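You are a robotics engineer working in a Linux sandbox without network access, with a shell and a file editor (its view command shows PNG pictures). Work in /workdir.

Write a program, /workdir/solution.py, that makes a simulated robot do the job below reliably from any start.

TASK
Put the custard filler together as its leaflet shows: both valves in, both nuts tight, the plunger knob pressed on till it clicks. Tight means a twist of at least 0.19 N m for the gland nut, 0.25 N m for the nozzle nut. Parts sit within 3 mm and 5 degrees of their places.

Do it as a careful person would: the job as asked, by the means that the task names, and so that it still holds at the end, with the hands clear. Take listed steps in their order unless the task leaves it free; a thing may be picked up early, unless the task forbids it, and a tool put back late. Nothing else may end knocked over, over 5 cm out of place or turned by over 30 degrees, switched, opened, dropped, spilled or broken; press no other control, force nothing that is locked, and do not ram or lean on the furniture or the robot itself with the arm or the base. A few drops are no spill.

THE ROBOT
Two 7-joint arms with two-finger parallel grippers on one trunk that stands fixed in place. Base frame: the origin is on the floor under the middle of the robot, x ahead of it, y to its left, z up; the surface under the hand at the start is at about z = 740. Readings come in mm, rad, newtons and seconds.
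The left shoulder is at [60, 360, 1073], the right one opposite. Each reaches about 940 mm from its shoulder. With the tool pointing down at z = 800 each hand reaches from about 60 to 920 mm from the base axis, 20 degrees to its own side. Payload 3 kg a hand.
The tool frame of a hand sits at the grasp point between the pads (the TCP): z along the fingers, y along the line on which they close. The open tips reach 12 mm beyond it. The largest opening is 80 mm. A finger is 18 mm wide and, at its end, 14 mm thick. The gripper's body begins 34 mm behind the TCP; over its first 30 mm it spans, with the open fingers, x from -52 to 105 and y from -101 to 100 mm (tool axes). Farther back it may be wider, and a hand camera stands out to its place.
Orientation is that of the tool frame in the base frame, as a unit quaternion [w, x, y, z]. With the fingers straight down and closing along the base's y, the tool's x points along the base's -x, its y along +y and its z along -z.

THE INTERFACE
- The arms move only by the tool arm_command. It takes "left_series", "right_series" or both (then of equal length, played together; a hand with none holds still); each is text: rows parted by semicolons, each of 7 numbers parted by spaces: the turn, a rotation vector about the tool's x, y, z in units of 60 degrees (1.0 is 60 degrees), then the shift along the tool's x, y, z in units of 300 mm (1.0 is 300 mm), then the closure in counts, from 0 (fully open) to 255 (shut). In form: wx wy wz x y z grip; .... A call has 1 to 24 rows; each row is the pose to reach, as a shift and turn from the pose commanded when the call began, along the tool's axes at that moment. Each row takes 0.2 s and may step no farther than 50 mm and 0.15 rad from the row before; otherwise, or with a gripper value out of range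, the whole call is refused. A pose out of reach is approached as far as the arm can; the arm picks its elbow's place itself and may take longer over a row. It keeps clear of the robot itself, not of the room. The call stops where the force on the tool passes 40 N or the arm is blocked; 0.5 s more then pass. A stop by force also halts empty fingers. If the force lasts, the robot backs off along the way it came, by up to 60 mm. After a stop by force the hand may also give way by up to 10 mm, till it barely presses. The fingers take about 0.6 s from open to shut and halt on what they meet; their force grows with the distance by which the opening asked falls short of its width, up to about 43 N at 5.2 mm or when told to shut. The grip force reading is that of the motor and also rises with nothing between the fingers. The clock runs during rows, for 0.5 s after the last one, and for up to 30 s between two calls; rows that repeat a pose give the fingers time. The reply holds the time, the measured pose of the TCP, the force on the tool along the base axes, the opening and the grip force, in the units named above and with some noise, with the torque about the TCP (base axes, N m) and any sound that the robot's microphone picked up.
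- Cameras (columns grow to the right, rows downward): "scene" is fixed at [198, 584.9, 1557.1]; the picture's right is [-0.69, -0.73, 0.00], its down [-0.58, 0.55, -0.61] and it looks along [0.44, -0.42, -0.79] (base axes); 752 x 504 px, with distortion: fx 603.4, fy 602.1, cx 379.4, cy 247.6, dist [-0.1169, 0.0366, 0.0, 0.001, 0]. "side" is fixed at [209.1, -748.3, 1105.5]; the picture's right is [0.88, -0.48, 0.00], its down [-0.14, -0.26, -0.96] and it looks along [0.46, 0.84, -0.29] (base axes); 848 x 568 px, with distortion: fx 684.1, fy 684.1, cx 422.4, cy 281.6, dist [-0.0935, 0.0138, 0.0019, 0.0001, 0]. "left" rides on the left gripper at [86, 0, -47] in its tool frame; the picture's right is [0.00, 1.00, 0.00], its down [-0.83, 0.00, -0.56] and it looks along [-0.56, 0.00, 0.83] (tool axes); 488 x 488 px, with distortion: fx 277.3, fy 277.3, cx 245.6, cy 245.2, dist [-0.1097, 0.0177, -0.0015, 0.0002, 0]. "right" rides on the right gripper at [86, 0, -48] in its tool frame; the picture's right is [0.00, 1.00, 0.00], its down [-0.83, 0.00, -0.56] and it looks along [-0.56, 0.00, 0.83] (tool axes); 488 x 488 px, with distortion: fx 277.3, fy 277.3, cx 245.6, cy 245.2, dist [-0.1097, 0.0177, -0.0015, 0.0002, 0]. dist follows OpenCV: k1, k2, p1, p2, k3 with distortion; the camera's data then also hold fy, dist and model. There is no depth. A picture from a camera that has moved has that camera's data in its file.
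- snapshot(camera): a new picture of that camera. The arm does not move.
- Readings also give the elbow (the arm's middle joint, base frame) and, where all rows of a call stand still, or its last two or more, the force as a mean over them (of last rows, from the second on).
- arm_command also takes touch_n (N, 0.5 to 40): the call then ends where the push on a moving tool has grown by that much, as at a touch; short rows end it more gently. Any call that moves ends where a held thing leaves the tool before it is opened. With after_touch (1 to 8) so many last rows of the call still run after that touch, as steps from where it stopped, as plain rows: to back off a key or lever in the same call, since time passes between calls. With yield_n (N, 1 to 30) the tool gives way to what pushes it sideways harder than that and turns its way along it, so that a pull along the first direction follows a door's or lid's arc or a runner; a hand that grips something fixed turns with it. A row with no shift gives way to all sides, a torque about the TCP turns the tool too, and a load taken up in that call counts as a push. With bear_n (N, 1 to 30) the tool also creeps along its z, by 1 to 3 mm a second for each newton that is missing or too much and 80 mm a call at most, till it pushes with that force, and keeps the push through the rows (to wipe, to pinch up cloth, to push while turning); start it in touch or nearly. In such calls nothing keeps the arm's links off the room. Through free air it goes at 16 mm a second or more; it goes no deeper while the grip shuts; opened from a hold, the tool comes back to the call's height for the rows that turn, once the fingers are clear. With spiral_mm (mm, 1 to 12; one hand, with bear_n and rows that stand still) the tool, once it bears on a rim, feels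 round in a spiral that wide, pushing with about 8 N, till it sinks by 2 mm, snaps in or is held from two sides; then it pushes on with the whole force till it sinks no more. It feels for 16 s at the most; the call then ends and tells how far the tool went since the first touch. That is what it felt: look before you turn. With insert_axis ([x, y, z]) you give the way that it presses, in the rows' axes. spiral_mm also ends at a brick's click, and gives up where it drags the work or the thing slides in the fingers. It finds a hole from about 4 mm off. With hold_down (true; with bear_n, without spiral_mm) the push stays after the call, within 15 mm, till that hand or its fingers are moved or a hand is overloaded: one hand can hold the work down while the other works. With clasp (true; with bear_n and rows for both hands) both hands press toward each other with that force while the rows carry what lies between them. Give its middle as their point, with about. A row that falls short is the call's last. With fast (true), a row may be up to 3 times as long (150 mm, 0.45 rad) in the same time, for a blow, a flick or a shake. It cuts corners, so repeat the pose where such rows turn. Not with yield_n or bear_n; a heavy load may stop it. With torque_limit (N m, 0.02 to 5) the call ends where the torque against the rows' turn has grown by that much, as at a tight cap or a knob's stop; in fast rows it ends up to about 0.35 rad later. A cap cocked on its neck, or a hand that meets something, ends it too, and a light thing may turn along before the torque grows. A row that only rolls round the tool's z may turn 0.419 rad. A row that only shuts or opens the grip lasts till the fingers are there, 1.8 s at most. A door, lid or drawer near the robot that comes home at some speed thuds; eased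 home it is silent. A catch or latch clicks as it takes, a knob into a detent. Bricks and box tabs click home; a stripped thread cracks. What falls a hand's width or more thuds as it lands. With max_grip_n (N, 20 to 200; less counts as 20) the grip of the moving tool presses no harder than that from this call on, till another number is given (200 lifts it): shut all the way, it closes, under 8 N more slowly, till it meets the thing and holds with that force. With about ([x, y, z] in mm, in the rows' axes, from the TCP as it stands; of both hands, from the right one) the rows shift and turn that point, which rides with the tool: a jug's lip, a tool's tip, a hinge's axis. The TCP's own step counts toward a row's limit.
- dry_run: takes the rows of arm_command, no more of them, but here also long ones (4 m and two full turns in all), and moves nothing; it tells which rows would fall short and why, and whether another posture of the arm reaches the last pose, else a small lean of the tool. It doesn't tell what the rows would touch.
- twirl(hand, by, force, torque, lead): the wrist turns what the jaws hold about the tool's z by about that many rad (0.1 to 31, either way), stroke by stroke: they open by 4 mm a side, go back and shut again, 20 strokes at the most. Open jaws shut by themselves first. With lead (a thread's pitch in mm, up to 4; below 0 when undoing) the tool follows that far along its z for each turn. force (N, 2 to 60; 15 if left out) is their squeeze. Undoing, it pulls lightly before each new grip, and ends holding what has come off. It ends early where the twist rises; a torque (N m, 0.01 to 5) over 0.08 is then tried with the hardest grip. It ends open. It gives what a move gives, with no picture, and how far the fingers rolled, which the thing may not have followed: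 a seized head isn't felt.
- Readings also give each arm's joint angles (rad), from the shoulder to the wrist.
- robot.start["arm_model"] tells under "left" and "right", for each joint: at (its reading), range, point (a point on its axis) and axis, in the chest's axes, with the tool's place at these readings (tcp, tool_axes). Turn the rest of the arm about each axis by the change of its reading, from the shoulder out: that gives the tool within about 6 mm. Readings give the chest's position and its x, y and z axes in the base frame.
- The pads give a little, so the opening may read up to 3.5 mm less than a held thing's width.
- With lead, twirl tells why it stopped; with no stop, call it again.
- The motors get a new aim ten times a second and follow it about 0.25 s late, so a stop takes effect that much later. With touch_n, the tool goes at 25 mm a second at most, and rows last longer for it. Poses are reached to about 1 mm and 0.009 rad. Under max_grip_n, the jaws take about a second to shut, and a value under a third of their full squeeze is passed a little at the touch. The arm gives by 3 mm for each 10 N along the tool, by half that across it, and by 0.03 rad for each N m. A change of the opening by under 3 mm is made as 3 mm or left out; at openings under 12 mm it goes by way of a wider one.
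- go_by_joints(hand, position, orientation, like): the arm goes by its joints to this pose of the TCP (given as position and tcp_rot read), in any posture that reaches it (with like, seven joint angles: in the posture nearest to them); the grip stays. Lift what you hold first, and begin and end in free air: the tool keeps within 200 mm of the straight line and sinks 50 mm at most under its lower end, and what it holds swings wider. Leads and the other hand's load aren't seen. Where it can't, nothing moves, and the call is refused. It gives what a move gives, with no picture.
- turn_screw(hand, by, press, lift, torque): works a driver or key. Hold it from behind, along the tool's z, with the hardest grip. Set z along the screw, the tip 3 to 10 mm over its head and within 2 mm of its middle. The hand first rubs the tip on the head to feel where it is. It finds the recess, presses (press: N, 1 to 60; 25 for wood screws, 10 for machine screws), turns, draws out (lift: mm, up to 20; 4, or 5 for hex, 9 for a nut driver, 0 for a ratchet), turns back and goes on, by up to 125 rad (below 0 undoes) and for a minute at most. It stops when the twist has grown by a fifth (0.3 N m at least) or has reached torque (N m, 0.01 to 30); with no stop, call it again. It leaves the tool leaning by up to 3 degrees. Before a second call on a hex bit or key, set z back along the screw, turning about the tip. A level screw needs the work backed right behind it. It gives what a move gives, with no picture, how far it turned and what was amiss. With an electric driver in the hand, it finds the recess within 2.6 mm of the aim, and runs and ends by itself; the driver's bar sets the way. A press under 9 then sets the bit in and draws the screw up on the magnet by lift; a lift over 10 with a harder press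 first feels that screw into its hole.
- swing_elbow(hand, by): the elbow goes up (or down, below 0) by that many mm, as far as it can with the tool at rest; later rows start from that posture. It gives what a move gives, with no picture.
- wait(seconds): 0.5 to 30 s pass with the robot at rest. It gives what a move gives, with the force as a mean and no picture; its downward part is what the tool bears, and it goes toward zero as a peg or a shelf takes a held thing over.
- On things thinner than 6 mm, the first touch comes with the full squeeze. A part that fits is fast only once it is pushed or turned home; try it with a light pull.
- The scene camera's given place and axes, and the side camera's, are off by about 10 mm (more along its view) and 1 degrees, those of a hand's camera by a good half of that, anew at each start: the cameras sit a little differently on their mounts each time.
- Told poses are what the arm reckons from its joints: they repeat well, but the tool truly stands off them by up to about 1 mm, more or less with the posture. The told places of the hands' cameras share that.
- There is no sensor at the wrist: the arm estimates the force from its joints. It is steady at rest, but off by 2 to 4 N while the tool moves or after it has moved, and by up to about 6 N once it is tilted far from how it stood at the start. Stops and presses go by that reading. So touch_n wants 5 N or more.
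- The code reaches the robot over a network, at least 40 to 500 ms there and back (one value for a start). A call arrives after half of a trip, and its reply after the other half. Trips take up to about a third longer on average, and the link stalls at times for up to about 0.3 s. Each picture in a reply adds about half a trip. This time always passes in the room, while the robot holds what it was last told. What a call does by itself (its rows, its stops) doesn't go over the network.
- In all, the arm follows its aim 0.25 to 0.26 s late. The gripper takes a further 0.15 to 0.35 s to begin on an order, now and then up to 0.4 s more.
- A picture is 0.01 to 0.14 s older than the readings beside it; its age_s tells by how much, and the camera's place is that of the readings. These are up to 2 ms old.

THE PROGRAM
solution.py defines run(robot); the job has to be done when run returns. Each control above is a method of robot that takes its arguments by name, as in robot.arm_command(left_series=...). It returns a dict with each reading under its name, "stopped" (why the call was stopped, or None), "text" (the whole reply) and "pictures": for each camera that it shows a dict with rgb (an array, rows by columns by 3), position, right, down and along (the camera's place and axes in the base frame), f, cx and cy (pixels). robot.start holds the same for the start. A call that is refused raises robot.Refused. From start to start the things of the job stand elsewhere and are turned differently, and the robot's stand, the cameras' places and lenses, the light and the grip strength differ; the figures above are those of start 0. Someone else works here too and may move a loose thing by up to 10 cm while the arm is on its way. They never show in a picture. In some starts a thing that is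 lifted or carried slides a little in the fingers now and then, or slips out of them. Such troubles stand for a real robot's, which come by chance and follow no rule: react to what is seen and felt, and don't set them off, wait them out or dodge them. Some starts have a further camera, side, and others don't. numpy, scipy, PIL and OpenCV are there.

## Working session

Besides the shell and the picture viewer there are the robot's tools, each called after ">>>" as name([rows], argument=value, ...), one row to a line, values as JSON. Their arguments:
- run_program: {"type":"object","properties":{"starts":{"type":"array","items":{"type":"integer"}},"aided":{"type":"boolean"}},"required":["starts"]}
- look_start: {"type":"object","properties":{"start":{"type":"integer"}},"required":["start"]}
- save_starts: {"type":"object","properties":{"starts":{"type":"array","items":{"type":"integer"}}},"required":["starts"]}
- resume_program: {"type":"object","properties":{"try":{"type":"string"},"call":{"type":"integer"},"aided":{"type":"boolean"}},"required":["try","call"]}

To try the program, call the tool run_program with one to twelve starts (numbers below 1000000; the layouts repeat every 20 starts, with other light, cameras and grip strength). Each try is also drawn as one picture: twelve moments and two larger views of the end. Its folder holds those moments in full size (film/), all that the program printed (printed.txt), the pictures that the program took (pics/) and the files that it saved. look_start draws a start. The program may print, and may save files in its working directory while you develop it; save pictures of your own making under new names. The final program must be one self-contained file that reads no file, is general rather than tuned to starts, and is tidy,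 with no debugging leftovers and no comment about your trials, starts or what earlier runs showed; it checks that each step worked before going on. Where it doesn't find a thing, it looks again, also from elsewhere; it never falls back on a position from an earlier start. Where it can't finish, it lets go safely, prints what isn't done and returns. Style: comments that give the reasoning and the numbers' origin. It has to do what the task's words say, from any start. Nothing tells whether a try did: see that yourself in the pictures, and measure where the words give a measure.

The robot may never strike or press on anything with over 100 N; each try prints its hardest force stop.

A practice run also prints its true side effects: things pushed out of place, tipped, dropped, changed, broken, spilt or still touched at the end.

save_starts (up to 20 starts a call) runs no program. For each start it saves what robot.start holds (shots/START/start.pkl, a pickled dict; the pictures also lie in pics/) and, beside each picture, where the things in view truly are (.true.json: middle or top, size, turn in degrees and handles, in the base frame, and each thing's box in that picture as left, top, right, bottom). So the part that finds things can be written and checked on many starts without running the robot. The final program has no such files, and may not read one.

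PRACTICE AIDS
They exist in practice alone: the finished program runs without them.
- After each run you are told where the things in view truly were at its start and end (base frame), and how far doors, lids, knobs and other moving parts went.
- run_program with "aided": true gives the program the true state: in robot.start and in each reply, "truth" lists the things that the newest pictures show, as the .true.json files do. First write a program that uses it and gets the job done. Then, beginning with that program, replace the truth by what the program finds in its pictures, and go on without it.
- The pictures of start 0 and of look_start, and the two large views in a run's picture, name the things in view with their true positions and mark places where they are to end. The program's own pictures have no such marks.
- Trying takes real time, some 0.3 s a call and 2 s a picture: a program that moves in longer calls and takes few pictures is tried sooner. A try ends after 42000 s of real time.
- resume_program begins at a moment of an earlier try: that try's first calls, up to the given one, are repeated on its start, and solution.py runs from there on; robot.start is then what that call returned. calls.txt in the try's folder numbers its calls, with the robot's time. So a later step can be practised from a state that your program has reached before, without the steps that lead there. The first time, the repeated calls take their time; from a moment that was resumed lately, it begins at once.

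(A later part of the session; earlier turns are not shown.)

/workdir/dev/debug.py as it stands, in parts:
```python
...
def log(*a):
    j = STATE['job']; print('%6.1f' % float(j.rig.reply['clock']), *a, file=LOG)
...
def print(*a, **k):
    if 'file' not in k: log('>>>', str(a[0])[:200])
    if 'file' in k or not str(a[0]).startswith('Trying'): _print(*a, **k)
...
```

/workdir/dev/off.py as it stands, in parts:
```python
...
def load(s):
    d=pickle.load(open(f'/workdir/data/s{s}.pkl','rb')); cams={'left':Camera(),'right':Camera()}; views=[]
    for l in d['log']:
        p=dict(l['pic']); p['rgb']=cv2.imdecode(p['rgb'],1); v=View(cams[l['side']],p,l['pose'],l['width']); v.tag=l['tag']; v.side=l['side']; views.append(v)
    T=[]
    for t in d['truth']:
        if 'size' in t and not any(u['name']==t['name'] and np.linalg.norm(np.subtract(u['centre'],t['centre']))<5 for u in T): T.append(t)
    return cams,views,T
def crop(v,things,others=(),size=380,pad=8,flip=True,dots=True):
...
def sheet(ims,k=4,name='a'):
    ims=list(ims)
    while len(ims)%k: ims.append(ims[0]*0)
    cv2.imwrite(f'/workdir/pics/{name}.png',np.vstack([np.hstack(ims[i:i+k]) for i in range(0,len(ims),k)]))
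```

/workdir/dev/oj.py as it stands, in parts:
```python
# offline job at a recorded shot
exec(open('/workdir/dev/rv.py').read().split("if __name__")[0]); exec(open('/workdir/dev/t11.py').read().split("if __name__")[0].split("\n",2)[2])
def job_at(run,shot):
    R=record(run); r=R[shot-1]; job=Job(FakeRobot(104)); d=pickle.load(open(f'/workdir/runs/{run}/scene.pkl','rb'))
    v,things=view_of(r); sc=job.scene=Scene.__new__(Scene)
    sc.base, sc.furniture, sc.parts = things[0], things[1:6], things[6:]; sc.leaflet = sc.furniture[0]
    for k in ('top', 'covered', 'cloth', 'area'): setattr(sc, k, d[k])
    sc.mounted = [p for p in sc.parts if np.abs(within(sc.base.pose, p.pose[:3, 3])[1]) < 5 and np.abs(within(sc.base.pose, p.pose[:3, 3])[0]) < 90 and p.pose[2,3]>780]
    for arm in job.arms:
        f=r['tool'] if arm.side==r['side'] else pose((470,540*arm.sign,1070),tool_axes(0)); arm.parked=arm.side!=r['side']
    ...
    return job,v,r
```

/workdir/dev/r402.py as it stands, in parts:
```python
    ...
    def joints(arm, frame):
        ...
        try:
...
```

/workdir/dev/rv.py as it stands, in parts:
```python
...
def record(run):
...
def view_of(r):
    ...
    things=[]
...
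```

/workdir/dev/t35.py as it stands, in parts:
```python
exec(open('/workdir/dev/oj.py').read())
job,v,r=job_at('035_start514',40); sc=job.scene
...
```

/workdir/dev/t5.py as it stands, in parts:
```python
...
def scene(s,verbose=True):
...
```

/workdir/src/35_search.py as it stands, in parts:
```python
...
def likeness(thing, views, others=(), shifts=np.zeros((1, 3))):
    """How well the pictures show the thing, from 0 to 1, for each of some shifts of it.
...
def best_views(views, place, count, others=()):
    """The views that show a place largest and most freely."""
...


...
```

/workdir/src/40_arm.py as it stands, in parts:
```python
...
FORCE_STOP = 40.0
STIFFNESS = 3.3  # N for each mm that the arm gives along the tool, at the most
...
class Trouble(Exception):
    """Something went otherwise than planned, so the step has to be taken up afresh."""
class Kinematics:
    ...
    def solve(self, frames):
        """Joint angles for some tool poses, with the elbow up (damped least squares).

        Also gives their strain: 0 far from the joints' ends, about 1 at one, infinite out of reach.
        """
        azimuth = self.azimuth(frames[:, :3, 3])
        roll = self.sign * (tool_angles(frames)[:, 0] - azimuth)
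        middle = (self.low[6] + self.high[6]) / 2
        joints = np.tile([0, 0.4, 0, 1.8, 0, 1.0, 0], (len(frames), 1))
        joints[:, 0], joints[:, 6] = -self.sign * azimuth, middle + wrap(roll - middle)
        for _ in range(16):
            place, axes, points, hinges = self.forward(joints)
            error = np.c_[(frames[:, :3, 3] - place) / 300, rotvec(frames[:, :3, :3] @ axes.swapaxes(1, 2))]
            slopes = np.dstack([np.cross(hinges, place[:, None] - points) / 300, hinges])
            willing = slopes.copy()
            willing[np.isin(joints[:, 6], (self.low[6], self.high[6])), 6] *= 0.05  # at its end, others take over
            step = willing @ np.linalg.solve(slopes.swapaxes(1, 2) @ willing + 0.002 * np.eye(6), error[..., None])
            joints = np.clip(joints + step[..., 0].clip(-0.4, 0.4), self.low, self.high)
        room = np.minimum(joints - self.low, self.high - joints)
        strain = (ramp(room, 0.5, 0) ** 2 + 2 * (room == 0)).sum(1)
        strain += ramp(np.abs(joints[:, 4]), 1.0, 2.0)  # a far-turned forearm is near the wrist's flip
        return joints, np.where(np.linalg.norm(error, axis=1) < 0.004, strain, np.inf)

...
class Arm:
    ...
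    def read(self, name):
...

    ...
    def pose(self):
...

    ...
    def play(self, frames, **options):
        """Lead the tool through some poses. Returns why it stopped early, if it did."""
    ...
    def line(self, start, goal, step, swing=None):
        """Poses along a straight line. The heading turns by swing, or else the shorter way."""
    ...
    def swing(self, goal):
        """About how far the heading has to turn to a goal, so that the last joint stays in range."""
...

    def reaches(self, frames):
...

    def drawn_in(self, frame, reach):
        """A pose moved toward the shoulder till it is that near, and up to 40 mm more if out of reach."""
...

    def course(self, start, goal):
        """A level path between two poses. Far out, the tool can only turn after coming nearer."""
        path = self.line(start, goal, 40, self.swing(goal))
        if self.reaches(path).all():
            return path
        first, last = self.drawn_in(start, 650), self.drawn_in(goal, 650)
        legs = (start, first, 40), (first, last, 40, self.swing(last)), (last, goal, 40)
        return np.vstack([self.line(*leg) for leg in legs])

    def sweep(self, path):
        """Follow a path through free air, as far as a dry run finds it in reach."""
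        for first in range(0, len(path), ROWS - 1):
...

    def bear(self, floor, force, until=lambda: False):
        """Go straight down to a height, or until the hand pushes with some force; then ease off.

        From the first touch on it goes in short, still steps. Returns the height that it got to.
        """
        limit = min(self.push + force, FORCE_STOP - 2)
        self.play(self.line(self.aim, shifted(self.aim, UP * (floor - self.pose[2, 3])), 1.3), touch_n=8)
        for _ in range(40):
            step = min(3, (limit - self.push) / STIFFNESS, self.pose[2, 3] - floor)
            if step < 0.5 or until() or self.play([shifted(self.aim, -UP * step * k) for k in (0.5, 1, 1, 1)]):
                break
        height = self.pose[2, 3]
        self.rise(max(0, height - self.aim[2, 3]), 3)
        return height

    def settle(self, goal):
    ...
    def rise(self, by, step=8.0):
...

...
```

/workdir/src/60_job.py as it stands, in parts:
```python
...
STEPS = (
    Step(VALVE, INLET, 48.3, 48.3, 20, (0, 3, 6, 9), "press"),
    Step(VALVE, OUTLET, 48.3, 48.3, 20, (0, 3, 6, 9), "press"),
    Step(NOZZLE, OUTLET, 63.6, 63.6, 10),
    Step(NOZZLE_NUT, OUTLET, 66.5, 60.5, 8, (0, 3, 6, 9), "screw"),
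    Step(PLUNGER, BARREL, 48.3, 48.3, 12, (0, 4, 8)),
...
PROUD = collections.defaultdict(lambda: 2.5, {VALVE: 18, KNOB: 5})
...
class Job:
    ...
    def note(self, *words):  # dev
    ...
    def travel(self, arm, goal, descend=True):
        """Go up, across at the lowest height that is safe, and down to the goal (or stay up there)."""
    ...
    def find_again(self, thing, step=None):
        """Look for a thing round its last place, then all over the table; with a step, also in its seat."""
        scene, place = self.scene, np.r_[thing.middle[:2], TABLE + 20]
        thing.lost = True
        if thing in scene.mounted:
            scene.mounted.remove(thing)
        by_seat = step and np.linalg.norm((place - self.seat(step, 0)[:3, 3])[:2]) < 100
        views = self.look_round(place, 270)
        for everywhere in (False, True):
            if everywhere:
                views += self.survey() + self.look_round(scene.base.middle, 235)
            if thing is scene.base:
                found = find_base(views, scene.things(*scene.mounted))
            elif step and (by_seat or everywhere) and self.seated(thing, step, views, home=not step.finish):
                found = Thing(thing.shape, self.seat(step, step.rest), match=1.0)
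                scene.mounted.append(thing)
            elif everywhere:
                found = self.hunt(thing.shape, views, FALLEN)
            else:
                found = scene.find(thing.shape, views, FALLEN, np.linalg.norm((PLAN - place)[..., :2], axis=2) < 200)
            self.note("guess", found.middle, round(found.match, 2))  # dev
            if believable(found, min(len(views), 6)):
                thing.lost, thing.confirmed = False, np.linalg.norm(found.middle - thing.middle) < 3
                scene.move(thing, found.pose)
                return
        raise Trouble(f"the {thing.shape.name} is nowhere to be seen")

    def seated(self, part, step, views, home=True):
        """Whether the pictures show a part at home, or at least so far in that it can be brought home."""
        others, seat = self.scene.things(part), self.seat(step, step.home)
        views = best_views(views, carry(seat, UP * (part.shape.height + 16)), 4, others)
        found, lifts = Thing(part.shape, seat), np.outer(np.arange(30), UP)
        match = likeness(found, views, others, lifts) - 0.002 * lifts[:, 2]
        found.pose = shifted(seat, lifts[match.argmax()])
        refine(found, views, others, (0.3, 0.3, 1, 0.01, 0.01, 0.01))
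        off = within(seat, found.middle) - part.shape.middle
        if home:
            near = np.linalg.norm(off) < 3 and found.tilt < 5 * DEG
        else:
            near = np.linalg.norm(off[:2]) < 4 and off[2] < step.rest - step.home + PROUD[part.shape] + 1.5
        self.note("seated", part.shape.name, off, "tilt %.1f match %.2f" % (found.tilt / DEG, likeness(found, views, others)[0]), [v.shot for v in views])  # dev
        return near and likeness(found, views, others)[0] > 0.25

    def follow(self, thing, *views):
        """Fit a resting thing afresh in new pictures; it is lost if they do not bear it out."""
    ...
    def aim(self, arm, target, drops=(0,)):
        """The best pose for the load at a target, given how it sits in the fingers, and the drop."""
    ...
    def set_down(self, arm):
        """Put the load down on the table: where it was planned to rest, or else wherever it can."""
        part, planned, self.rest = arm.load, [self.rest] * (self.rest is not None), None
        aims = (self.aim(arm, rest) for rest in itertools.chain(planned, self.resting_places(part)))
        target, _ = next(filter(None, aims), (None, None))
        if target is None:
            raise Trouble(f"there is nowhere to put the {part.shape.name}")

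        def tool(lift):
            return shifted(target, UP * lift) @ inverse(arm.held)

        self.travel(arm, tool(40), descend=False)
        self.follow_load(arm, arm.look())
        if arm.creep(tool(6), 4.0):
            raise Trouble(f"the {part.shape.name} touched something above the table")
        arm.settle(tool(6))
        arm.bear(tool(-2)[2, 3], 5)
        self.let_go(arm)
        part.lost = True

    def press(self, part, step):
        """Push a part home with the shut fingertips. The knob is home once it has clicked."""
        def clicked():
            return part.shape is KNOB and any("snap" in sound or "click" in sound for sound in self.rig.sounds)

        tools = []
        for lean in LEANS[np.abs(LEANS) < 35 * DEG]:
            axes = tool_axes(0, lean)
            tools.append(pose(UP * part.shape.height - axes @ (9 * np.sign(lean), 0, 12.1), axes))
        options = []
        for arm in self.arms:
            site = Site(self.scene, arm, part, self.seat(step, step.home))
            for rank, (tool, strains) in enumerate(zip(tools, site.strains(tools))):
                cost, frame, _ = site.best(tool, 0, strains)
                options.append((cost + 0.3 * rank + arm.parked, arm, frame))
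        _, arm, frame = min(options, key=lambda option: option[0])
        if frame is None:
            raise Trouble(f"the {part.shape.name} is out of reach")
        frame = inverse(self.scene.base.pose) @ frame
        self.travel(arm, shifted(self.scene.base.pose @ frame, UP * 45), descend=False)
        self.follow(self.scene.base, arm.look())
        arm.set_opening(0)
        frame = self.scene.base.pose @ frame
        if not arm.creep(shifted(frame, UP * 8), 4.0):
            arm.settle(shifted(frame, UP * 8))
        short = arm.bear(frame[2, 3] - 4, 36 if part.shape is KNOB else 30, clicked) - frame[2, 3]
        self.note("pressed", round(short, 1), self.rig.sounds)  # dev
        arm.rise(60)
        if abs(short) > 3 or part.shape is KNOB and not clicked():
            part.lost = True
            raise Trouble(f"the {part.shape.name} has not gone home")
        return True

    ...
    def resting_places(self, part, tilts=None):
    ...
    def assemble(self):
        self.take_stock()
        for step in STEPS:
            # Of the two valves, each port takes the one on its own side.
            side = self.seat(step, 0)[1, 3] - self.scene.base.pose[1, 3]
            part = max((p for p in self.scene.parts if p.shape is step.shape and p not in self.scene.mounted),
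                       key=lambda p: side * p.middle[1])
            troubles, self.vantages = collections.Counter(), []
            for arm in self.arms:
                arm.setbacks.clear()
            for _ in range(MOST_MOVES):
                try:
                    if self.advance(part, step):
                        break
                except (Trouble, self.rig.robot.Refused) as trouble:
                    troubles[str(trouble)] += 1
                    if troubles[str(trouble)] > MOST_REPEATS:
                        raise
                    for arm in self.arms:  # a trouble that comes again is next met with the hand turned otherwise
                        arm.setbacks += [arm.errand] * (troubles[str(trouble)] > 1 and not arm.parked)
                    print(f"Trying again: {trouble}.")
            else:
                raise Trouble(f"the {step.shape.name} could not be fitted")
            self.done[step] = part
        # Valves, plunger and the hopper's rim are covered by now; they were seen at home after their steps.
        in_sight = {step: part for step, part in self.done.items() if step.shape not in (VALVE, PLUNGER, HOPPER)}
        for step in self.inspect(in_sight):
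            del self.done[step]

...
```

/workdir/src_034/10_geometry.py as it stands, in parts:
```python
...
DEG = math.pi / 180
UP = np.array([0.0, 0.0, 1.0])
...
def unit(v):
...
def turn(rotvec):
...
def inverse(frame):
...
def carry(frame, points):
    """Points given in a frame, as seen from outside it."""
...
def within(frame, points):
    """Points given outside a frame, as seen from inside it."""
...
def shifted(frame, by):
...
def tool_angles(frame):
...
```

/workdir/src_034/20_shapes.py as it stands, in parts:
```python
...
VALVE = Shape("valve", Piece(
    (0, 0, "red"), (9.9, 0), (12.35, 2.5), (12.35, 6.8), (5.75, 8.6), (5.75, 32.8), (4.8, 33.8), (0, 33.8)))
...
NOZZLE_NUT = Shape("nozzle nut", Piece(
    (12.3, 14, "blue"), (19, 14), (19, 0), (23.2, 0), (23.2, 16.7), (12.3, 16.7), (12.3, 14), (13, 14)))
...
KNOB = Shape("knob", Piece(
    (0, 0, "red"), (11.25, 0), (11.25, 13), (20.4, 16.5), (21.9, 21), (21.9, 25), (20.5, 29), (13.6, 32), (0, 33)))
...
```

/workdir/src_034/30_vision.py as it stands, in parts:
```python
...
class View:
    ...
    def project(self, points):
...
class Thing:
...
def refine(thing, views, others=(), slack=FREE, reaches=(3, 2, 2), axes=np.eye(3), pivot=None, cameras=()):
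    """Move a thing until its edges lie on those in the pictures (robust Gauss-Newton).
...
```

```bash
cd /workdir && export OPENBLAS_NUM_THREADS=1 && cat > dev/t36.py <<'EOF'
# true tilt and height of mounted parts, as last seen
import pickle,glob,sys,re,numpy as np
for pat in sys.argv[1:]:
  for d in sorted(glob.glob(f'/workdir/runs/{pat}*')):
    try: R=pickle.load(open(d+'/views.pkl','rb'))
    except OSError: continue
    last={}; hist={}
    for k,r in enumerate(R):
        b=[t for t in r['truth'] if t['name']=='filler pump base' and 'centre' in t]
        if not r['things']: continue
        base=r['things'][0][1]
        for t in r['truth']:
            if 'centre' not in t or 'tilt' not in t: continue
            p=(np.array(t['centre'])-base[:3,3])@base[:3,:3]
            if abs(p[1])<6 and min(abs(p[0]+82),abs(p[0]),abs(p[0]-82))<6 and p[2]>55 and t['name']!='filler pump base':
                key=t['name'].split()[-1][:5]+('' if 'valve' not in t['name'] else '-' if p[0]<0 else '+')+('G' if 'gland' in t['name'] else '')
                last[key]=(t['centre'][2],t['tilt'])
                if 'valve' in key and t['centre'][2]<812:
                    h=hist.setdefault(key,[]); v=(t['centre'][2],t['tilt'])
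                    if not h or h[-1]!=v: h.append(v)
    P=re.findall(r'pressed (\S+)',open(d+'/log.txt').read())
    print(d.split('/')[-1],{k:' '.join('%.0f/%.0f'%v for v in h) for k,h in hist.items()},'p',' '.join(P),'| others tilt>1:',{k:v for k,v in last.items() if v[1]>1 and 'valve' not in k and v[1]<179})
EOF
python dev/t36.py 026 027 031 033 035 036; python - <<'EOF'
import pickle
R=pickle.load(open('/workdir/runs/036_start512/views.pkl','rb')); print([t for t in R[38]['truth'] if 'valve' in t['name']])
EOF
```

```text
026_start303 {'valve-': '805/1', 'valve+': '805/0'} p -0.3 -0.8 -0.1 | others tilt>1: {}
026_start305 {'valve-': '805/0', 'valve+': '805/1'} p -0.1 0.2 0.3 | others tilt>1: {}
026_start306 {'valve-': '805/0', 'valve+': '805/0'} p -0.8 -0.5 0.6 | others tilt>1: {}
026_start307 {'valve-': '805/1 805/0', 'valve+': '806/1 805/2'} p 0.6 0.3 0.8 | others tilt>1: {}
026_start308 {'valve-': '805/0', 'valve+': '811/3 806/5'} p -0.4 1.0 0.1 | others tilt>1: {}
026_start309 {'valve-': '805/2', 'valve+': '808/1 805/1 805/0'} p -0.9 -0.9 -0.6 | others tilt>1: {}
027_start310 {'valve-': '805/1 805/0', 'valve+': '808/1 806/4 806/3'} p 1.0 2.0 1.5 | others tilt>1: {}
027_start311 {'valve-': '805/3', 'valve+': '805/1 805/0'} p 0.6 0.0 0.3 | others tilt>1: {}
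027_start312 {'valve-': '807/0 805/1', 'valve+': '805/0'} p 0.7 -0.6 -0.3 | others tilt>1: {}
027_start313 {'valve-': '805/1', 'valve+': '805/0'} p 0.4 -0.5 -0.3 | others tilt>1: {}
027_start315 {'valve-': '806/3 805/3', 'valve+': '805/0'} p -1.0 -1.1 -1.0 | others tilt>1: {}
027_start316 {'valve-': '805/1', 'valve+': '805/0'} p 0.9 0.4 1.1 | others tilt>1: {}
031_start400 {'valve-': '805/1 805/0', 'valve+': '805/1'} p 0.0 -0.2 -0.2 | others tilt>1: {}
031_start401 {'valve-': '806/3 806/5 806/4', 'valve+': '808/0 805/0'} p 0.9 0.8 | others tilt>1: {}
031_start402 {'valve-': '805/1 805/0', 'valve+': '805/0'} p 0.0 -0.0 -0.1 | others tilt>1: {}
031_start404 {'valve-': '805/0', 'valve+': '805/1 805/0'} p 0.2 -0.2 0.0 | others tilt>1: {}
031_start414 {'valve-': '805/0', 'valve+': '806/4'} p 0.2 0.1 | others tilt>1: {}
031_start418 {'valve-': '808/1 805/3 805/2', 'valve+': '805/1 805/0'} p 0.9 0.7 0.4 | others tilt>1: {}
033_start402 {'valve-': '805/1 805/0', 'valve+': '805/0'} p -0.3 -0.3 0.3 | others tilt>1: {}
033_start414 {'valve-': '805/0 805/1'} p -0.0 | others tilt>1: {}
035_start501 {'valve-': '806/2 806/3', 'valve+': '807/0 805/0'} p 1.1 1.3 1.2 | others tilt>1: {}
035_start502 {'valve-': '805/0', 'valve+': '805/0'} p 0.7 0.5 -0.0 | others tilt>1: {}
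035_start509 {'valve-': '805/0', 'valve+': '809/0 805/0'} p -0.1 0.2 0.1 | others tilt>1: {}
035_start514 {'valve-': '805/1 805/0'} p 0.7 | others tilt>1: {}
035_start517 {'valve-': '807/1 805/1', 'valve+': '805/1 805/0'} p -0.5 -0.7 -0.6 | others tilt>1: {}
035_start519 {'valve-': '805/1', 'valve+': '805/1 805/0'} p -0.5 -0.6 -0.4 | others tilt>1: {}
036_start512 {'valve-': '809/5 806/7 806/8 806/7', 'valve+': '805/0 805/1 805/0'} p 1.3 1.4 0.6 0.9 | others tilt>1: {}
036_start518 {'valve-': '805/2', 'valve+': '805/0'} p 0.5 1.4 | others tilt>1: {}
036_start534 {'valve-': '805/1 805/0', 'valve+': '806/6 806/5'} p -0.5 0.3 -0.8 | others tilt>1: {}
036_start554 {'valve-': '805/0', 'valve+': '805/0'} p 1.4 1.0 1.0 | others tilt>1: {}
[{'name': 'poppet valve', 'centre': [803.0, 61.0, 806.0], 'size': [25.0, 25.0, 34.0], 'yaw': 45.0, 'tilt': 8, 'foot_top_z': [787.0, 825.0]}, {'name': 'poppet valve', 'centre': [695.0, -260.0, 767.0], 'size': [25.0, 25.0, 34.0], 'yaw': -90.0, 'tilt': 0, 'foot_top_z': [750.0, 784.0]}]
```

```bash
cd /workdir && export OPENBLAS_NUM_THREADS=1 && cat > dev/t37.py <<'EOF'
exec(open('/workdir/dev/rv.py').read().split("if __name__")[0])
import re
for run in sys.argv[1:]:
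    J=pickle.load(open(f'/workdir/runs/{run}/joints.pkl','rb')); L=open(f'/workdir/runs/{run}/log.txt').read(); R=record(run)
    ev=[(m[1],m[2],int(m[3])) for m in re.finditer(r'(INSERT|PRESS|INSPECT|PICK) (\w*) ?call (\d+)',L)]
    print('==',run)
    for (a,n,c0),(b,_,c1) in zip(ev,ev[1:]):
        if a=='PICK' and n=='nozzle': break
        if a not in('INSERT','PRESS'): continue
        base=[r for r in R if r['call']<=c1][-1]['things'][0][1]
        rows=[(within(base,p),tool_angles(pose(p,base[:3,:3].T@Rotation.from_quat(np.roll(q,-1)).as_matrix()))/DEG) for k,s,j,p,q,e in J if c0<k<=c1]
        rows=[r for r in rows if r[0][2]<115]
        if rows: print(a,'ang',rows[0][1].round(),' '.join('%.1f,%.1f,%.0f'%(abs(p[0])-82,p[1],p[2]) for p,_ in rows[:16]))
EOF
python dev/t37.py 036_start512 036_start534 035_start501 036_start554
```

```text
== 036_start512
INSERT ang [40. 20. -0.] -1.1,2.2,110 -1.4,0.6,110 -1.3,1.5,110 -1.1,1.5,102 -1.1,1.5,102 -1.1,1.5,102 -1.1,1.5,102 -1.5,2.0,101 -2.0,2.4,101 -2.2,2.3,100 -2.8,2.8,99 -3.0,2.8,99 -3.0,2.8,97 -3.1,2.7,97 -3.0,3.1,95 -3.2,2.8,95
PRESS ang [-97. -10.  -0.] -0.7,6.5,103 -0.6,6.4,104 -1.1,5.9,104 -1.0,6.2,100 -0.9,5.9,100 -0.9,6.0,100 -0.9,6.6,99 -0.7,7.6,99 -0.6,8.1,97 -0.6,8.2,97 -0.6,8.1,97 -0.6,8.1,97 -0.6,8.2,97 -0.3,6.4,97
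PRESS ang [-94. -10.  -0.] -1.0,7.1,104 -1.0,6.4,104 -1.0,6.4,104 -0.7,7.0,97 -0.4,6.5,97 -0.4,6.5,97 -0.5,6.6,97 -0.5,6.7,97 -0.7,7.1,97 -0.7,7.1,97 -0.7,7.1,97 -0.7,7.1,97 -0.8,7.1,97 -0.5,6.7,97
INSERT ang [109.  -0.   0.] -0.2,0.6,111 0.5,-0.4,111 -0.1,0.1,111 0.2,0.2,86 0.2,0.3,86 -0.2,1.0,86 -0.2,1.0,86 -0.2,1.1,86 0.1,0.5,86 0.1,0.5,86
PRESS ang [121.  -0.   0.] -0.7,-0.2,103 -0.1,0.4,102 0.2,-0.2,103 0.1,-0.3,95 -0.1,0.1,95 -0.1,0.2,95 -0.1,0.2,95 -0.2,0.3,95 -0.4,0.6,95 -0.6,0.6,95 -0.1,-0.2,95
== 036_start534
INSERT ang [-72.  -0.  -0.] -0.6,-0.2,113 0.5,-0.1,113 -0.6,-0.3,114 -0.2,-0.1,86 -0.2,-0.2,86 -0.1,-0.2,86 -0.8,-0.6,86 -0.7,-0.8,86 -0.8,-1.0,86 -0.8,-0.2,86 -0.8,0.1,86
PRESS ang [ 98. -10.   0.] -1.2,-6.4,104 -1.3,-6.5,104 0.0,-7.4,104 -0.3,-7.9,96 -0.4,-7.7,95 -0.4,-7.8,95 -0.2,-8.1,95 -0.2,-8.1,95 -0.4,-8.2,95 -0.7,-9.0,95 -0.7,-9.0,95 -0.5,-9.4,95 0.1,-7.4,95
INSERT ang [-179.   58.    0.] 9.8,0.3,113 9.3,0.3,105 9.3,-0.6,105 9.2,-0.7,105 9.3,-0.7,96 9.4,-0.7,96 9.5,-0.7,96 9.6,-0.7,96 9.5,-0.6,96 9.5,-0.6,96
PRESS ang [-119.   -0.   -0.] -1.6,0.4,110 -1.7,0.4,110 -1.4,0.2,110 -1.6,0.3,110 -1.6,0.3,110 -1.6,0.0,110 -2.1,-0.7,109 -2.0,-1.1,108 -1.9,-1.7,105 -1.9,-2.3,103 -2.5,-2.4,100 -2.2,-3.0,97 -2.5,-2.5,95 -2.5,-2.5,95 -2.5,-2.5,95 -2.5,-2.5,94
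== 035_start501
INSERT ang [-3. -0. -0.] 3.2,-0.1,110 3.1,-0.0,110 3.7,0.3,111 3.4,0.5,103 3.3,0.4,103 2.6,0.2,101 2.4,0.2,98 2.3,0.1,96 2.0,0.1,93 2.0,-0.0,91 1.9,0.1,88 1.9,0.1,85 1.8,0.1,83 1.7,0.2,83 1.8,0.1,83 1.8,0.1,83
PRESS ang [-7. -0. -0.] -0.5,0.3,102 -0.7,0.3,96 -0.9,0.3,95 -0.9,0.3,95 -1.1,0.5,95 -1.1,0.5,95 -1.1,0.5,95 -1.1,0.5,95 -0.3,-0.2,96
INSERT ang [42. 30. -0.] -1.1,-0.3,112 0.1,0.3,111 -0.8,-1.0,111 -0.9,-0.8,92 -0.6,-0.6,88 -0.6,-0.5,88 -1.0,-1.1,88
PRESS ang [-142.  -30.    0.] 0.7,0.2,105 1.4,-0.7,106 0.2,0.5,105 1.1,0.8,98 0.9,0.6,98 0.9,0.6,98 1.1,0.9,98 1.5,1.5,98 1.5,1.5,98 1.5,1.5,98 1.5,1.5,98 1.6,1.5,98 0.5,0.5,98
== 036_start554
INSERT ang [-72.   0.   0.] -0.1,0.2,110 -0.1,0.3,110 -0.3,0.3,110 -0.2,0.1,86 -0.1,0.1,85 -0.1,0.1,84 -0.1,0.0,84 -0.1,-0.1,84 -0.2,-0.2,84 -0.2,-0.4,84 -0.2,0.0,85 -0.7,1.0,85
PRESS ang [ 94. -10.  -0.] -1.5,-6.8,103 -0.4,-6.5,104 -0.3,-6.6,103 -0.7,-6.9,98 -0.6,-6.8,97 -0.9,-7.0,97 -0.8,-6.9,97 -0.9,-6.9,97 -1.0,-7.1,97 -1.4,-7.2,97 -1.4,-7.2,97 -1.1,-6.4,97
INSERT ang [-163.   58.   -0.] 10.0,3.1,111 10.5,3.0,104 11.4,2.9,104 11.5,3.6,104 11.9,3.4,96 11.8,3.4,96 11.9,3.5,96 12.1,3.4,94 12.1,3.3,92 11.9,3.3,91 12.1,3.3,90 12.1,3.4,88 12.0,3.4,88 10.7,3.3,88
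PRESS ang [-115.    0.   -0.] -0.0,-1.1,104 0.4,-0.7,104 0.8,-0.3,104 1.8,0.2,95 2.0,0.7,95 1.9,0.6,95 1.7,0.4,95 1.7,0.5,95 1.7,0.5,95 1.8,0.5,95 1.7,0.4,95 1.7,-1.1,95 1.5,-1.0,95
```

```bash
cd /workdir && export OPENBLAS_NUM_THREADS=1 && cat > dev/t38.py <<'EOF'
exec(open('/workdir/dev/rv.py').read().split("if __name__")[0])
R=record('036_start512'); ims=[]
for n in (27,28,29,37,38,39,45,46):
    v,things=view_of(R[n-1]); port=-82 if n<40 else 82
    t=Thing(VALVE,things[0].pose@pose((port,0,48.3))); big=Thing(NOZZLE_NUT,things[0].pose@pose((port,0,62)))
    ims.append(crop(v,[big],[],dots=False))
sheet(ims,4)
EOF
python dev/t38.py; cat dev/res.py
```

```text
# ---- resume harness
def restore(robot, folder, call, mounted=0):
    robot = Spy(robot)
    R = pickle.load(open(f'/workdir/runs/{folder}/views.pkl', 'rb')); d = pickle.load(open(f'/workdir/runs/{folder}/scene.pkl', 'rb'))
    if 'arm_model' not in robot.start:
        robot.start = dict(robot.start, arm_model=pickle.load(open('/workdir/data/s104.pkl', 'rb'))['model'])
    job = Job(robot); sc = job.scene = Scene.__new__(Scene)
    rec = [r for r in R if r['call'] >= call][0]
    things = [Thing(globals()[t[0]], t[1]) for t in rec['things']]
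    sc.base, sc.furniture, sc.parts = things[0], things[1:6], things[6:]; sc.leaflet = sc.furniture[0]
    for k in ('top', 'covered', 'cloth', 'area'): setattr(sc, k, d[k])
    sc.mounted = [p for p in sc.parts if np.abs(within(sc.base.pose, p.pose[:3, 3])[1]) < 5 and np.abs(within(sc.base.pose, p.pose[:3, 3])[0]) < 90]
    for a, m in zip(job.arms, d['mounts']):
        a.camera.mount = m; a.opening = a.width; a.parked = abs(a.pose[1, 3]) > 530 and a.pose[2, 3] > 1060
    robot.n = call
    return job
def true(job, name, cam='scene'):
    r = job.rig.robot.snapshot(camera=cam)
    return [(t['centre'], t['yaw'], t['tilt']) for t in r['truth'] if t['name'] == name]
```

View /workdir/pics/a.png

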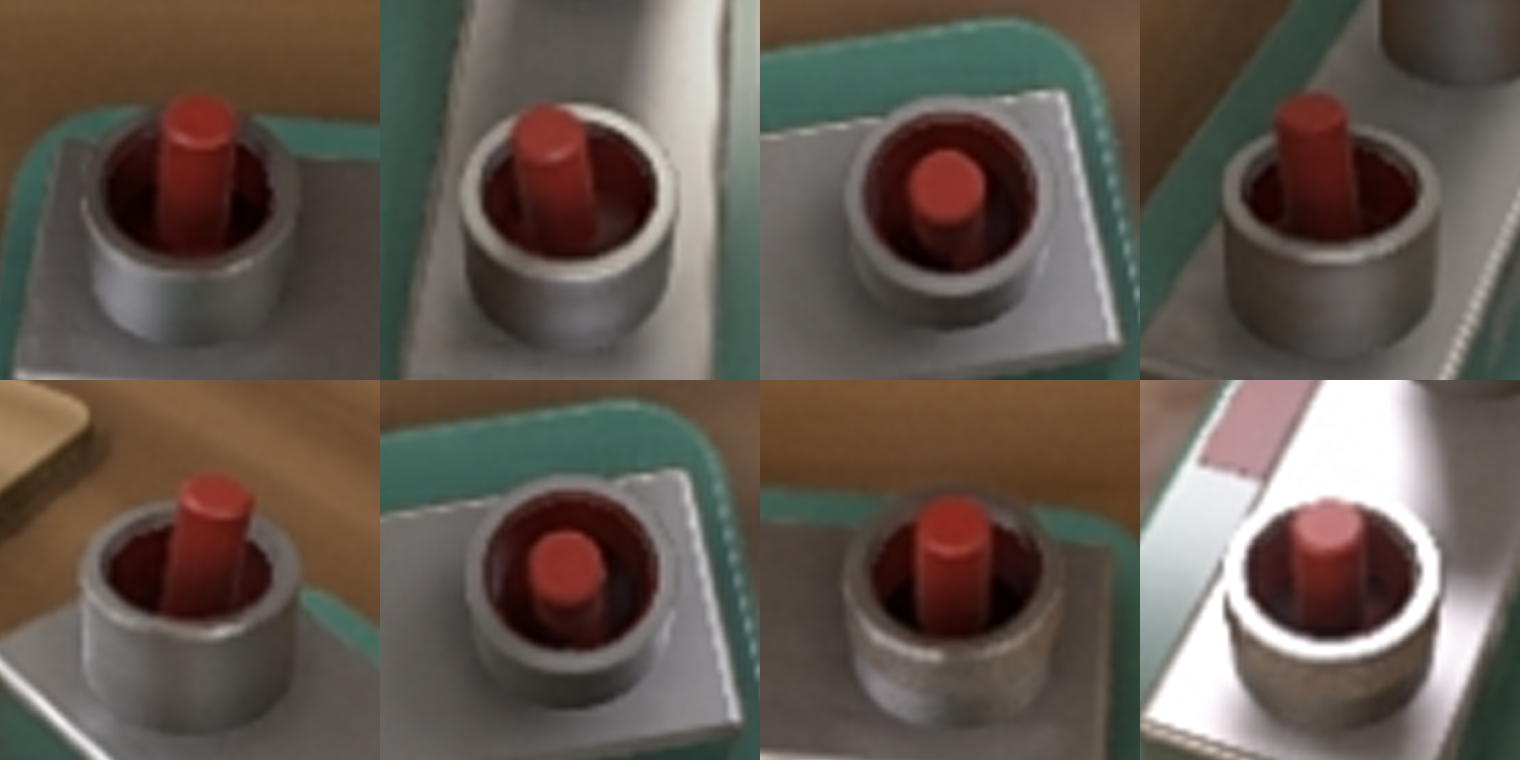

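```bash
cd /workdir && export OPENBLAS_NUM_THREADS=1 && cp -r src src_036 && python - <<'EOF'
def sub(path, old, new, count=1):
    s=open(path).read(); assert s.count(old)>=1, (path, old); open(path,'w').write(s.replace(old,new,count))
A='src/40_arm.py'; J='src/60_job.py'; S='src/50_scene.py'
sub(A,'''    def bear(self, floor, force, until=lambda: False):
        """Go straight down to a height, or until the hand pushes with some force; then ease off.

        From the first touch on it goes in short, still steps. Returns the height that it got to.
        """
        limit = min(self.push + force, FORCE_STOP - 2)
        self.play(self.line(self.aim, shifted(self.aim, UP * (floor - self.pose[2, 3])), 1.3), touch_n=8)
        for _ in range(40):
            step = min(3, (limit - self.push) / STIFFNESS, self.pose[2, 3] - floor)
            if step < 0.5 or until() or self.play([shifted(self.aim, -UP * step * k) for k in (0.5, 1, 1, 1)]):
                break
        height = self.pose[2, 3]
        self.rise(max(0, height - self.aim[2, 3]), 3)
        return height
''','''    def bear(self, floor, force, until=lambda: False, drag=None):
        """Go straight down to a height, or until the hand pushes with some force; then ease off.

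        From the first touch on it goes in short, still steps. Under load the arm also gives sideways;
        with a drag, it is steered to end just that far beside the touch. Returns the height that it got to.
        """
        limit = min(self.push + force, FORCE_STOP - 2)
        self.play(self.line(self.aim, shifted(self.aim, UP * (floor - self.pose[2, 3])), 1.3), touch_n=8)
        touch = self.pose[:3, 3]
        for _ in range(40):
            step = -UP * np.clip(min((limit - self.push) / STIFFNESS, self.pose[2, 3] - floor), 0, 3)
            aside = np.zeros(3) if drag is None else (touch + drag - self.pose[:3, 3]) * (1, 1, 0)
            if unit(aside) @ self.read("contact_force") > -10:  # more might shift the base
                step += aside.clip(-0.8, 0.8)
            if np.linalg.norm(step) < 0.5 or until() or self.play([shifted(self.aim, step * k) for k in (0.5, 1, 1, 1)]):
                break
        end = self.pose
        self.play(self.line(self.aim, pose(end[:3, 3], self.aim[:3, :3]), 3))
        return end[2, 3]
''')
sub(A,'''            if np.linalg.norm(step) < 0.5 or until() or self.play([shifted(self.aim, step * k) for k in (0.5, 1, 1, 1)]):
                break
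''','''            rows = [shifted(self.aim, step * share) for share in (0.5, 1, 1, 1)]
            if np.linalg.norm(step) < 0.5 or until() or self.play(rows):
                break
''')
sub(A,'''        path = self.line(start, goal, 40, self.swing(goal))
        if self.reaches(path).all():
            return path
        first, last = self.drawn_in(start, 650), self.drawn_in(goal, 650)
        legs = (start, first, 40), (first, last, 40, self.swing(last)), (last, goal, 40)
        return np.vstack([self.line(*leg) for leg in legs])
''','''        path = self.line(start, goal, 40, self.swing(goal))
        for reach in (650, 560, 470):
            if self.reaches(path).all():
                break
            first, last = self.drawn_in(start, reach), self.drawn_in(goal, reach)
            legs = (start, first, 40), (first, last, 40, self.swing(last)), (last, goal, 40)
            path = np.vstack([self.line(*leg) for leg in legs])
        return path
''')
sub(A,"+ 2 * (room == 0)","+ 4 * (room == 0)")
sub(J,'''        """Whether the pictures show a part at home, or at least so far in that it can be brought home."""
        others, seat = self.scene.things(part), self.seat(step, step.home)
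        views = best_views(views, carry(seat, UP * (part.shape.height + 16)), 4, others)
        found, lifts = Thing(part.shape, seat), np.outer(np.arange(30), UP)
        match = likeness(found, views, others, lifts) - 0.002 * lifts[:, 2]
        found.pose = shifted(seat, lifts[match.argmax()])
        refine(found, views, others, (0.3, 0.3, 1, 0.01, 0.01, 0.01))
        off = within(seat, found.middle) - part.shape.middle
        if home:
            near = np.linalg.norm(off) < 3 and found.tilt < 5 * DEG
        else:
            near = np.linalg.norm(off[:2]) < 4 and off[2] < step.rest - step.home + PROUD[part.shape] + 1.5
        self.note("seated", part.shape.name, off, "tilt %.1f match %.2f" % (found.tilt / DEG, likeness(found, views, others)[0]), [v.shot for v in views])  # dev
        return near and likeness(found, views, others)[0] > 0.25
''','''        """The part as the pictures show it at home, or at least so far in that it can be brought home; or None."""
        shape, others, seat = part.shape, self.scene.things(part), self.seat(step, step.home)
        views = best_views(views, carry(seat, UP * (shape.height + 16)), 4, others)
        lifts, guesses = np.outer(np.arange(30), UP), []
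        # A valve's short rim lets it stick askew in its bore; the other parts are held straight.
        tilts, slack = (np.arange(-9, 10, 3) * DEG, 0.05) if shape is VALVE else ([0], 0.01)
        for x, y in itertools.product(tilts, repeat=2):
            frame = seat @ pose(shape.thickest, turn((x, y, 0))) @ pose(-shape.thickest)
            match = likeness(Thing(shape, frame), views, others, lifts) - 0.002 * lifts[:, 2]
            guesses.append((match.max(), shifted(frame, lifts[match.argmax()])))
        found = Thing(shape, max(guesses, key=lambda guess: guess[0])[1], match=1.0)
        refine(found, views, others, (0.3, 0.3, 1, slack, slack, 0.01), pivot=shape.thickest)
        off = within(seat, found.middle) - shape.middle
        if home:  # the task allows 3 mm and 5 degrees; the fit may be off by 2 degrees
            near = np.linalg.norm(off) < 3 and found.tilt < 3 * DEG
        else:
            near = np.linalg.norm(off[:2]) < 4 and off[2] < step.rest - step.home + PROUD[shape] + 1.5
        self.note("seated", shape.name, off, "tilt %.1f match %.2f" % (found.tilt / DEG, likeness(found, views, others)[0]), [v.shot for v in views])  # dev
        return found if near and likeness(found, views, others)[0] > 0.25 else None
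''')
sub(J,'''            elif step and (by_seat or everywhere) and self.seated(thing, step, views, home=not step.finish):
                found = Thing(thing.shape, self.seat(step, step.rest), match=1.0)
                scene.mounted.append(thing)
''','''            elif step and (by_seat or everywhere) and (found := self.seated(thing, step, views, not step.finish)):
                scene.mounted.append(thing)
''')
sub(J,'''        """Push a part home with the shut fingertips. The knob is home once it has clicked."""
''','''        """Push a part home with the shut fingertips, and draw its top upright if it was seen askew.

        The knob is home once it has clicked.
        """
''')
sub(J,'''        frame = inverse(self.scene.base.pose) @ frame
        self.travel(arm, shifted(self.scene.base.pose @ frame, UP * 45), descend=False)
''','''        askew = part.axis * (1, 1, 0) * (part.shape.height - part.shape.thickest[2])
        frame = inverse(self.scene.base.pose) @ shifted(frame, askew)
        self.travel(arm, shifted(self.scene.base.pose @ frame, UP * 45), descend=False)
''')
sub(J,"36 if part.shape is KNOB else 30, clicked) - frame[2, 3]","36 if part.shape is KNOB else 30, clicked, -askew) - frame[2, 3]")
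sub(J,'''        aims = (self.aim(arm, rest) for rest in itertools.chain(planned, self.resting_places(part)))
        target, _ = next(filter(None, aims), (None, None))
        if target is None:
            raise Trouble(f"there is nowhere to put the {part.shape.name}")

        def tool(lift):
            return shifted(target, UP * lift) @ inverse(arm.held)
''','''        rests = [*planned, *self.resting_places(part), *self.resting_places(part, (part.tilt / DEG,))]
        aims = (self.aim(arm, rest, drops) for drops in ((0,), (3, 6, 10), (20, 40)) for rest in rests)
        target, drop = next(filter(None, aims), (None, None))
        if target is None:
            raise Trouble(f"there is nowhere to put the {part.shape.name}")

        def tool(lift):
            return shifted(target, UP * (drop + lift)) @ inverse(arm.held)
''')
sub(J,"        arm.bear(tool(-2)[2, 3], 5)\n","        arm.bear(tool(0 if drop else -2)[2, 3], 5)\n")
sub(J,'''                    for arm in self.arms:  # a trouble that comes again is next met with the hand turned otherwise
                        arm.setbacks += [arm.errand] * (troubles[str(trouble)] > 1 and not arm.parked)
''','''                    for arm in self.arms:  # a trouble that keeps coming is next met with the hand turned otherwise
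                        arm.setbacks += [arm.errand] * (troubles[str(trouble)] > 2 and not arm.parked)
''')
EOF
cat > dev/t39.py <<'EOF'
# the valve's fitted tilt against the truth
exec(open('/workdir/dev/oj.py').read())
import re
for pat in sys.argv[1:]:
  for d in sorted(glob.glob(f'/workdir/runs/{pat}*')):
    run=d.split('/')[-1]; R=record(run); out=[]
    for m in re.finditer(r'seated valve .*\[([\d, ]+)\]\n',open(d+'/log.txt').read()):
        shots=[int(k) for k in m[1].split(',')]; job,v,r=job_at(run,max(shots)); views=[view_of(R[k-1])[0] for k in shots]
        for v,k in zip(views,shots): v.shot=k
        notes=[]; job.note=lambda *a:notes.append(a); sc=job.scene
        step=min(STEPS[:2],key=lambda s:np.linalg.norm(views[0].project(job.seat(s,70)[None,:3,3])-245))
        part=min((p for p in sc.parts if p.shape is VALVE),key=lambda p:np.linalg.norm(p.middle-job.seat(step,70)[:3,3]))
        job.follow(sc.base,*views); job.seated(part,step,views)
        T=[t for k in shots for t in R[k-1]['truth'] if t['name']=='poppet valve' and np.linalg.norm(np.subtract(t['centre'],job.seat(step,66)[:3,3]))<15]
        out.append('%s z%.1f true %s'%(notes[-1][3].replace('tilt ','').replace(' match ','/'),notes[-1][2][2],T[0]['tilt'] if T else '?'))
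    print(run,' | '.join(out),flush=True)
EOF
(python dev/t39.py 036 035 > /tmp/a.txt 2>&1 &) ; python dev/t39.py 031 026_start308 027_start310 027_start311 027_start315; sleep 20; cat /tmp/a.txt
```

```text
031_start400 0.2/0.49 z0.5 true 0 | 1.6/0.50 z0.4 true 1
031_start401 4.5/0.65 z1.3 true 5 | 2.0/0.74 z1.0 true 0
031_start402 1.8/0.52 z0.1 true 0 | 12.7/0.00 z-0.3 true 0 | 0.0/0.49 z0.3 true 0
031_start404 0.5/0.44 z-0.7 true 0 | 0.8/0.38 z-0.5 true 0
031_start414 1.2/0.74 z0.3 true 0 | 13.6/0.04 z0.2 true ? | 9.8/0.14 z15.1 true ? | 3.8/0.60 z0.9 true 4
031_start418 2.1/0.74 z1.2 true 3 | 0.6/0.57 z-0.0 true 0
026_start308 0.4/0.55 z0.2 true 0 | 4.5/0.45 z1.6 true 5
027_start310 0.2/0.49 z1.2 true 0 | 1.9/0.63 z1.1 true 4
027_start311 10.2/-0.05 z1.1 true ? | 2.8/0.60 z0.3 true 3 | 0.5/0.55 z0.2 true 0
027_start315 3.0/0.46 z0.3 true 3 | 12.8/0.00 z-0.3 true ? | 1.2/0.73 z1.1 true 0
036_start512 7.1/0.57 z1.5 true 7 | 7.4/0.57 z1.4 true 7 | 12.9/0.69 z10.5 true 7 | 8.8/0.55 z1.6 true 8 | 1.3/0.51 z0.1 true 1
036_start518 2.4/0.62 z0.2 true 2 | 0.3/0.44 z-0.5 true 0
036_start534 0.3/0.49 z-0.6 true 0 | 5.2/0.57 z1.3 true 6
036_start554 0.8/0.51 z0.1 true 0 | 0.6/0.50 z0.3 true 0
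035_start501 2.8/0.52 z0.9 true 3 | 1.4/0.60 z0.5 true 0
035_start502 0.4/0.49 z-0.0 true 0 | 0.4/0.53 z0.1 true 0
035_start509 0.6/0.56 z0.2 true 0 | 1.0/0.63 z0.3 true 0
035_start514 0.1/0.50 z0.3 true 0
035_start517 1.1/0.51 z0.1 true 1 | 1.0/0.49 z-0.1 true 0
035_start519 1.1/0.40 z-0.1 true 1 | 0.7/0.44 z-0.2 true 0
```

```bash
cd /workdir && export OPENBLAS_NUM_THREADS=1 && cat > dev/t40.py <<'EOF'
exec(open('/workdir/dev/oj.py').read())
run='036_start512'; R=record(run); shots=[34,35,33]; job,v,r=job_at(run,36); views=[view_of(R[k-1])[0] for k in shots]; sc=job.scene
for v,k in zip(views,shots): v.shot=k; print(k,v.side if hasattr(v,'side') else R[k-1]['side'],within(job.seat(STEPS[0],80),v.eye))
job.note=print; part=min((p for p in sc.parts if p.shape is VALVE),key=lambda p:np.linalg.norm(p.middle-job.seat(STEPS[0],70)[:3,3]))
f=job.seated(part,STEPS[0],views,False); big=Thing(NOZZLE_NUT,job.seat(STEPS[0],66))
sheet([crop(v,[f],sc.things(part),pad=25) for v in views]+[crop(v,[big],[],dots=False) for v in views],3)
EOF
python dev/t40.py
```

```text
34 left [ 37.81   1.74 211.47]
35 left [-21.03  31.94 212.27]
33 left [ -81.07 -173.79  202.09]
seated valve [-0.87 -2.07 10.6 ] tilt 13.4 match 0.69 [34, 35, 33]
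```

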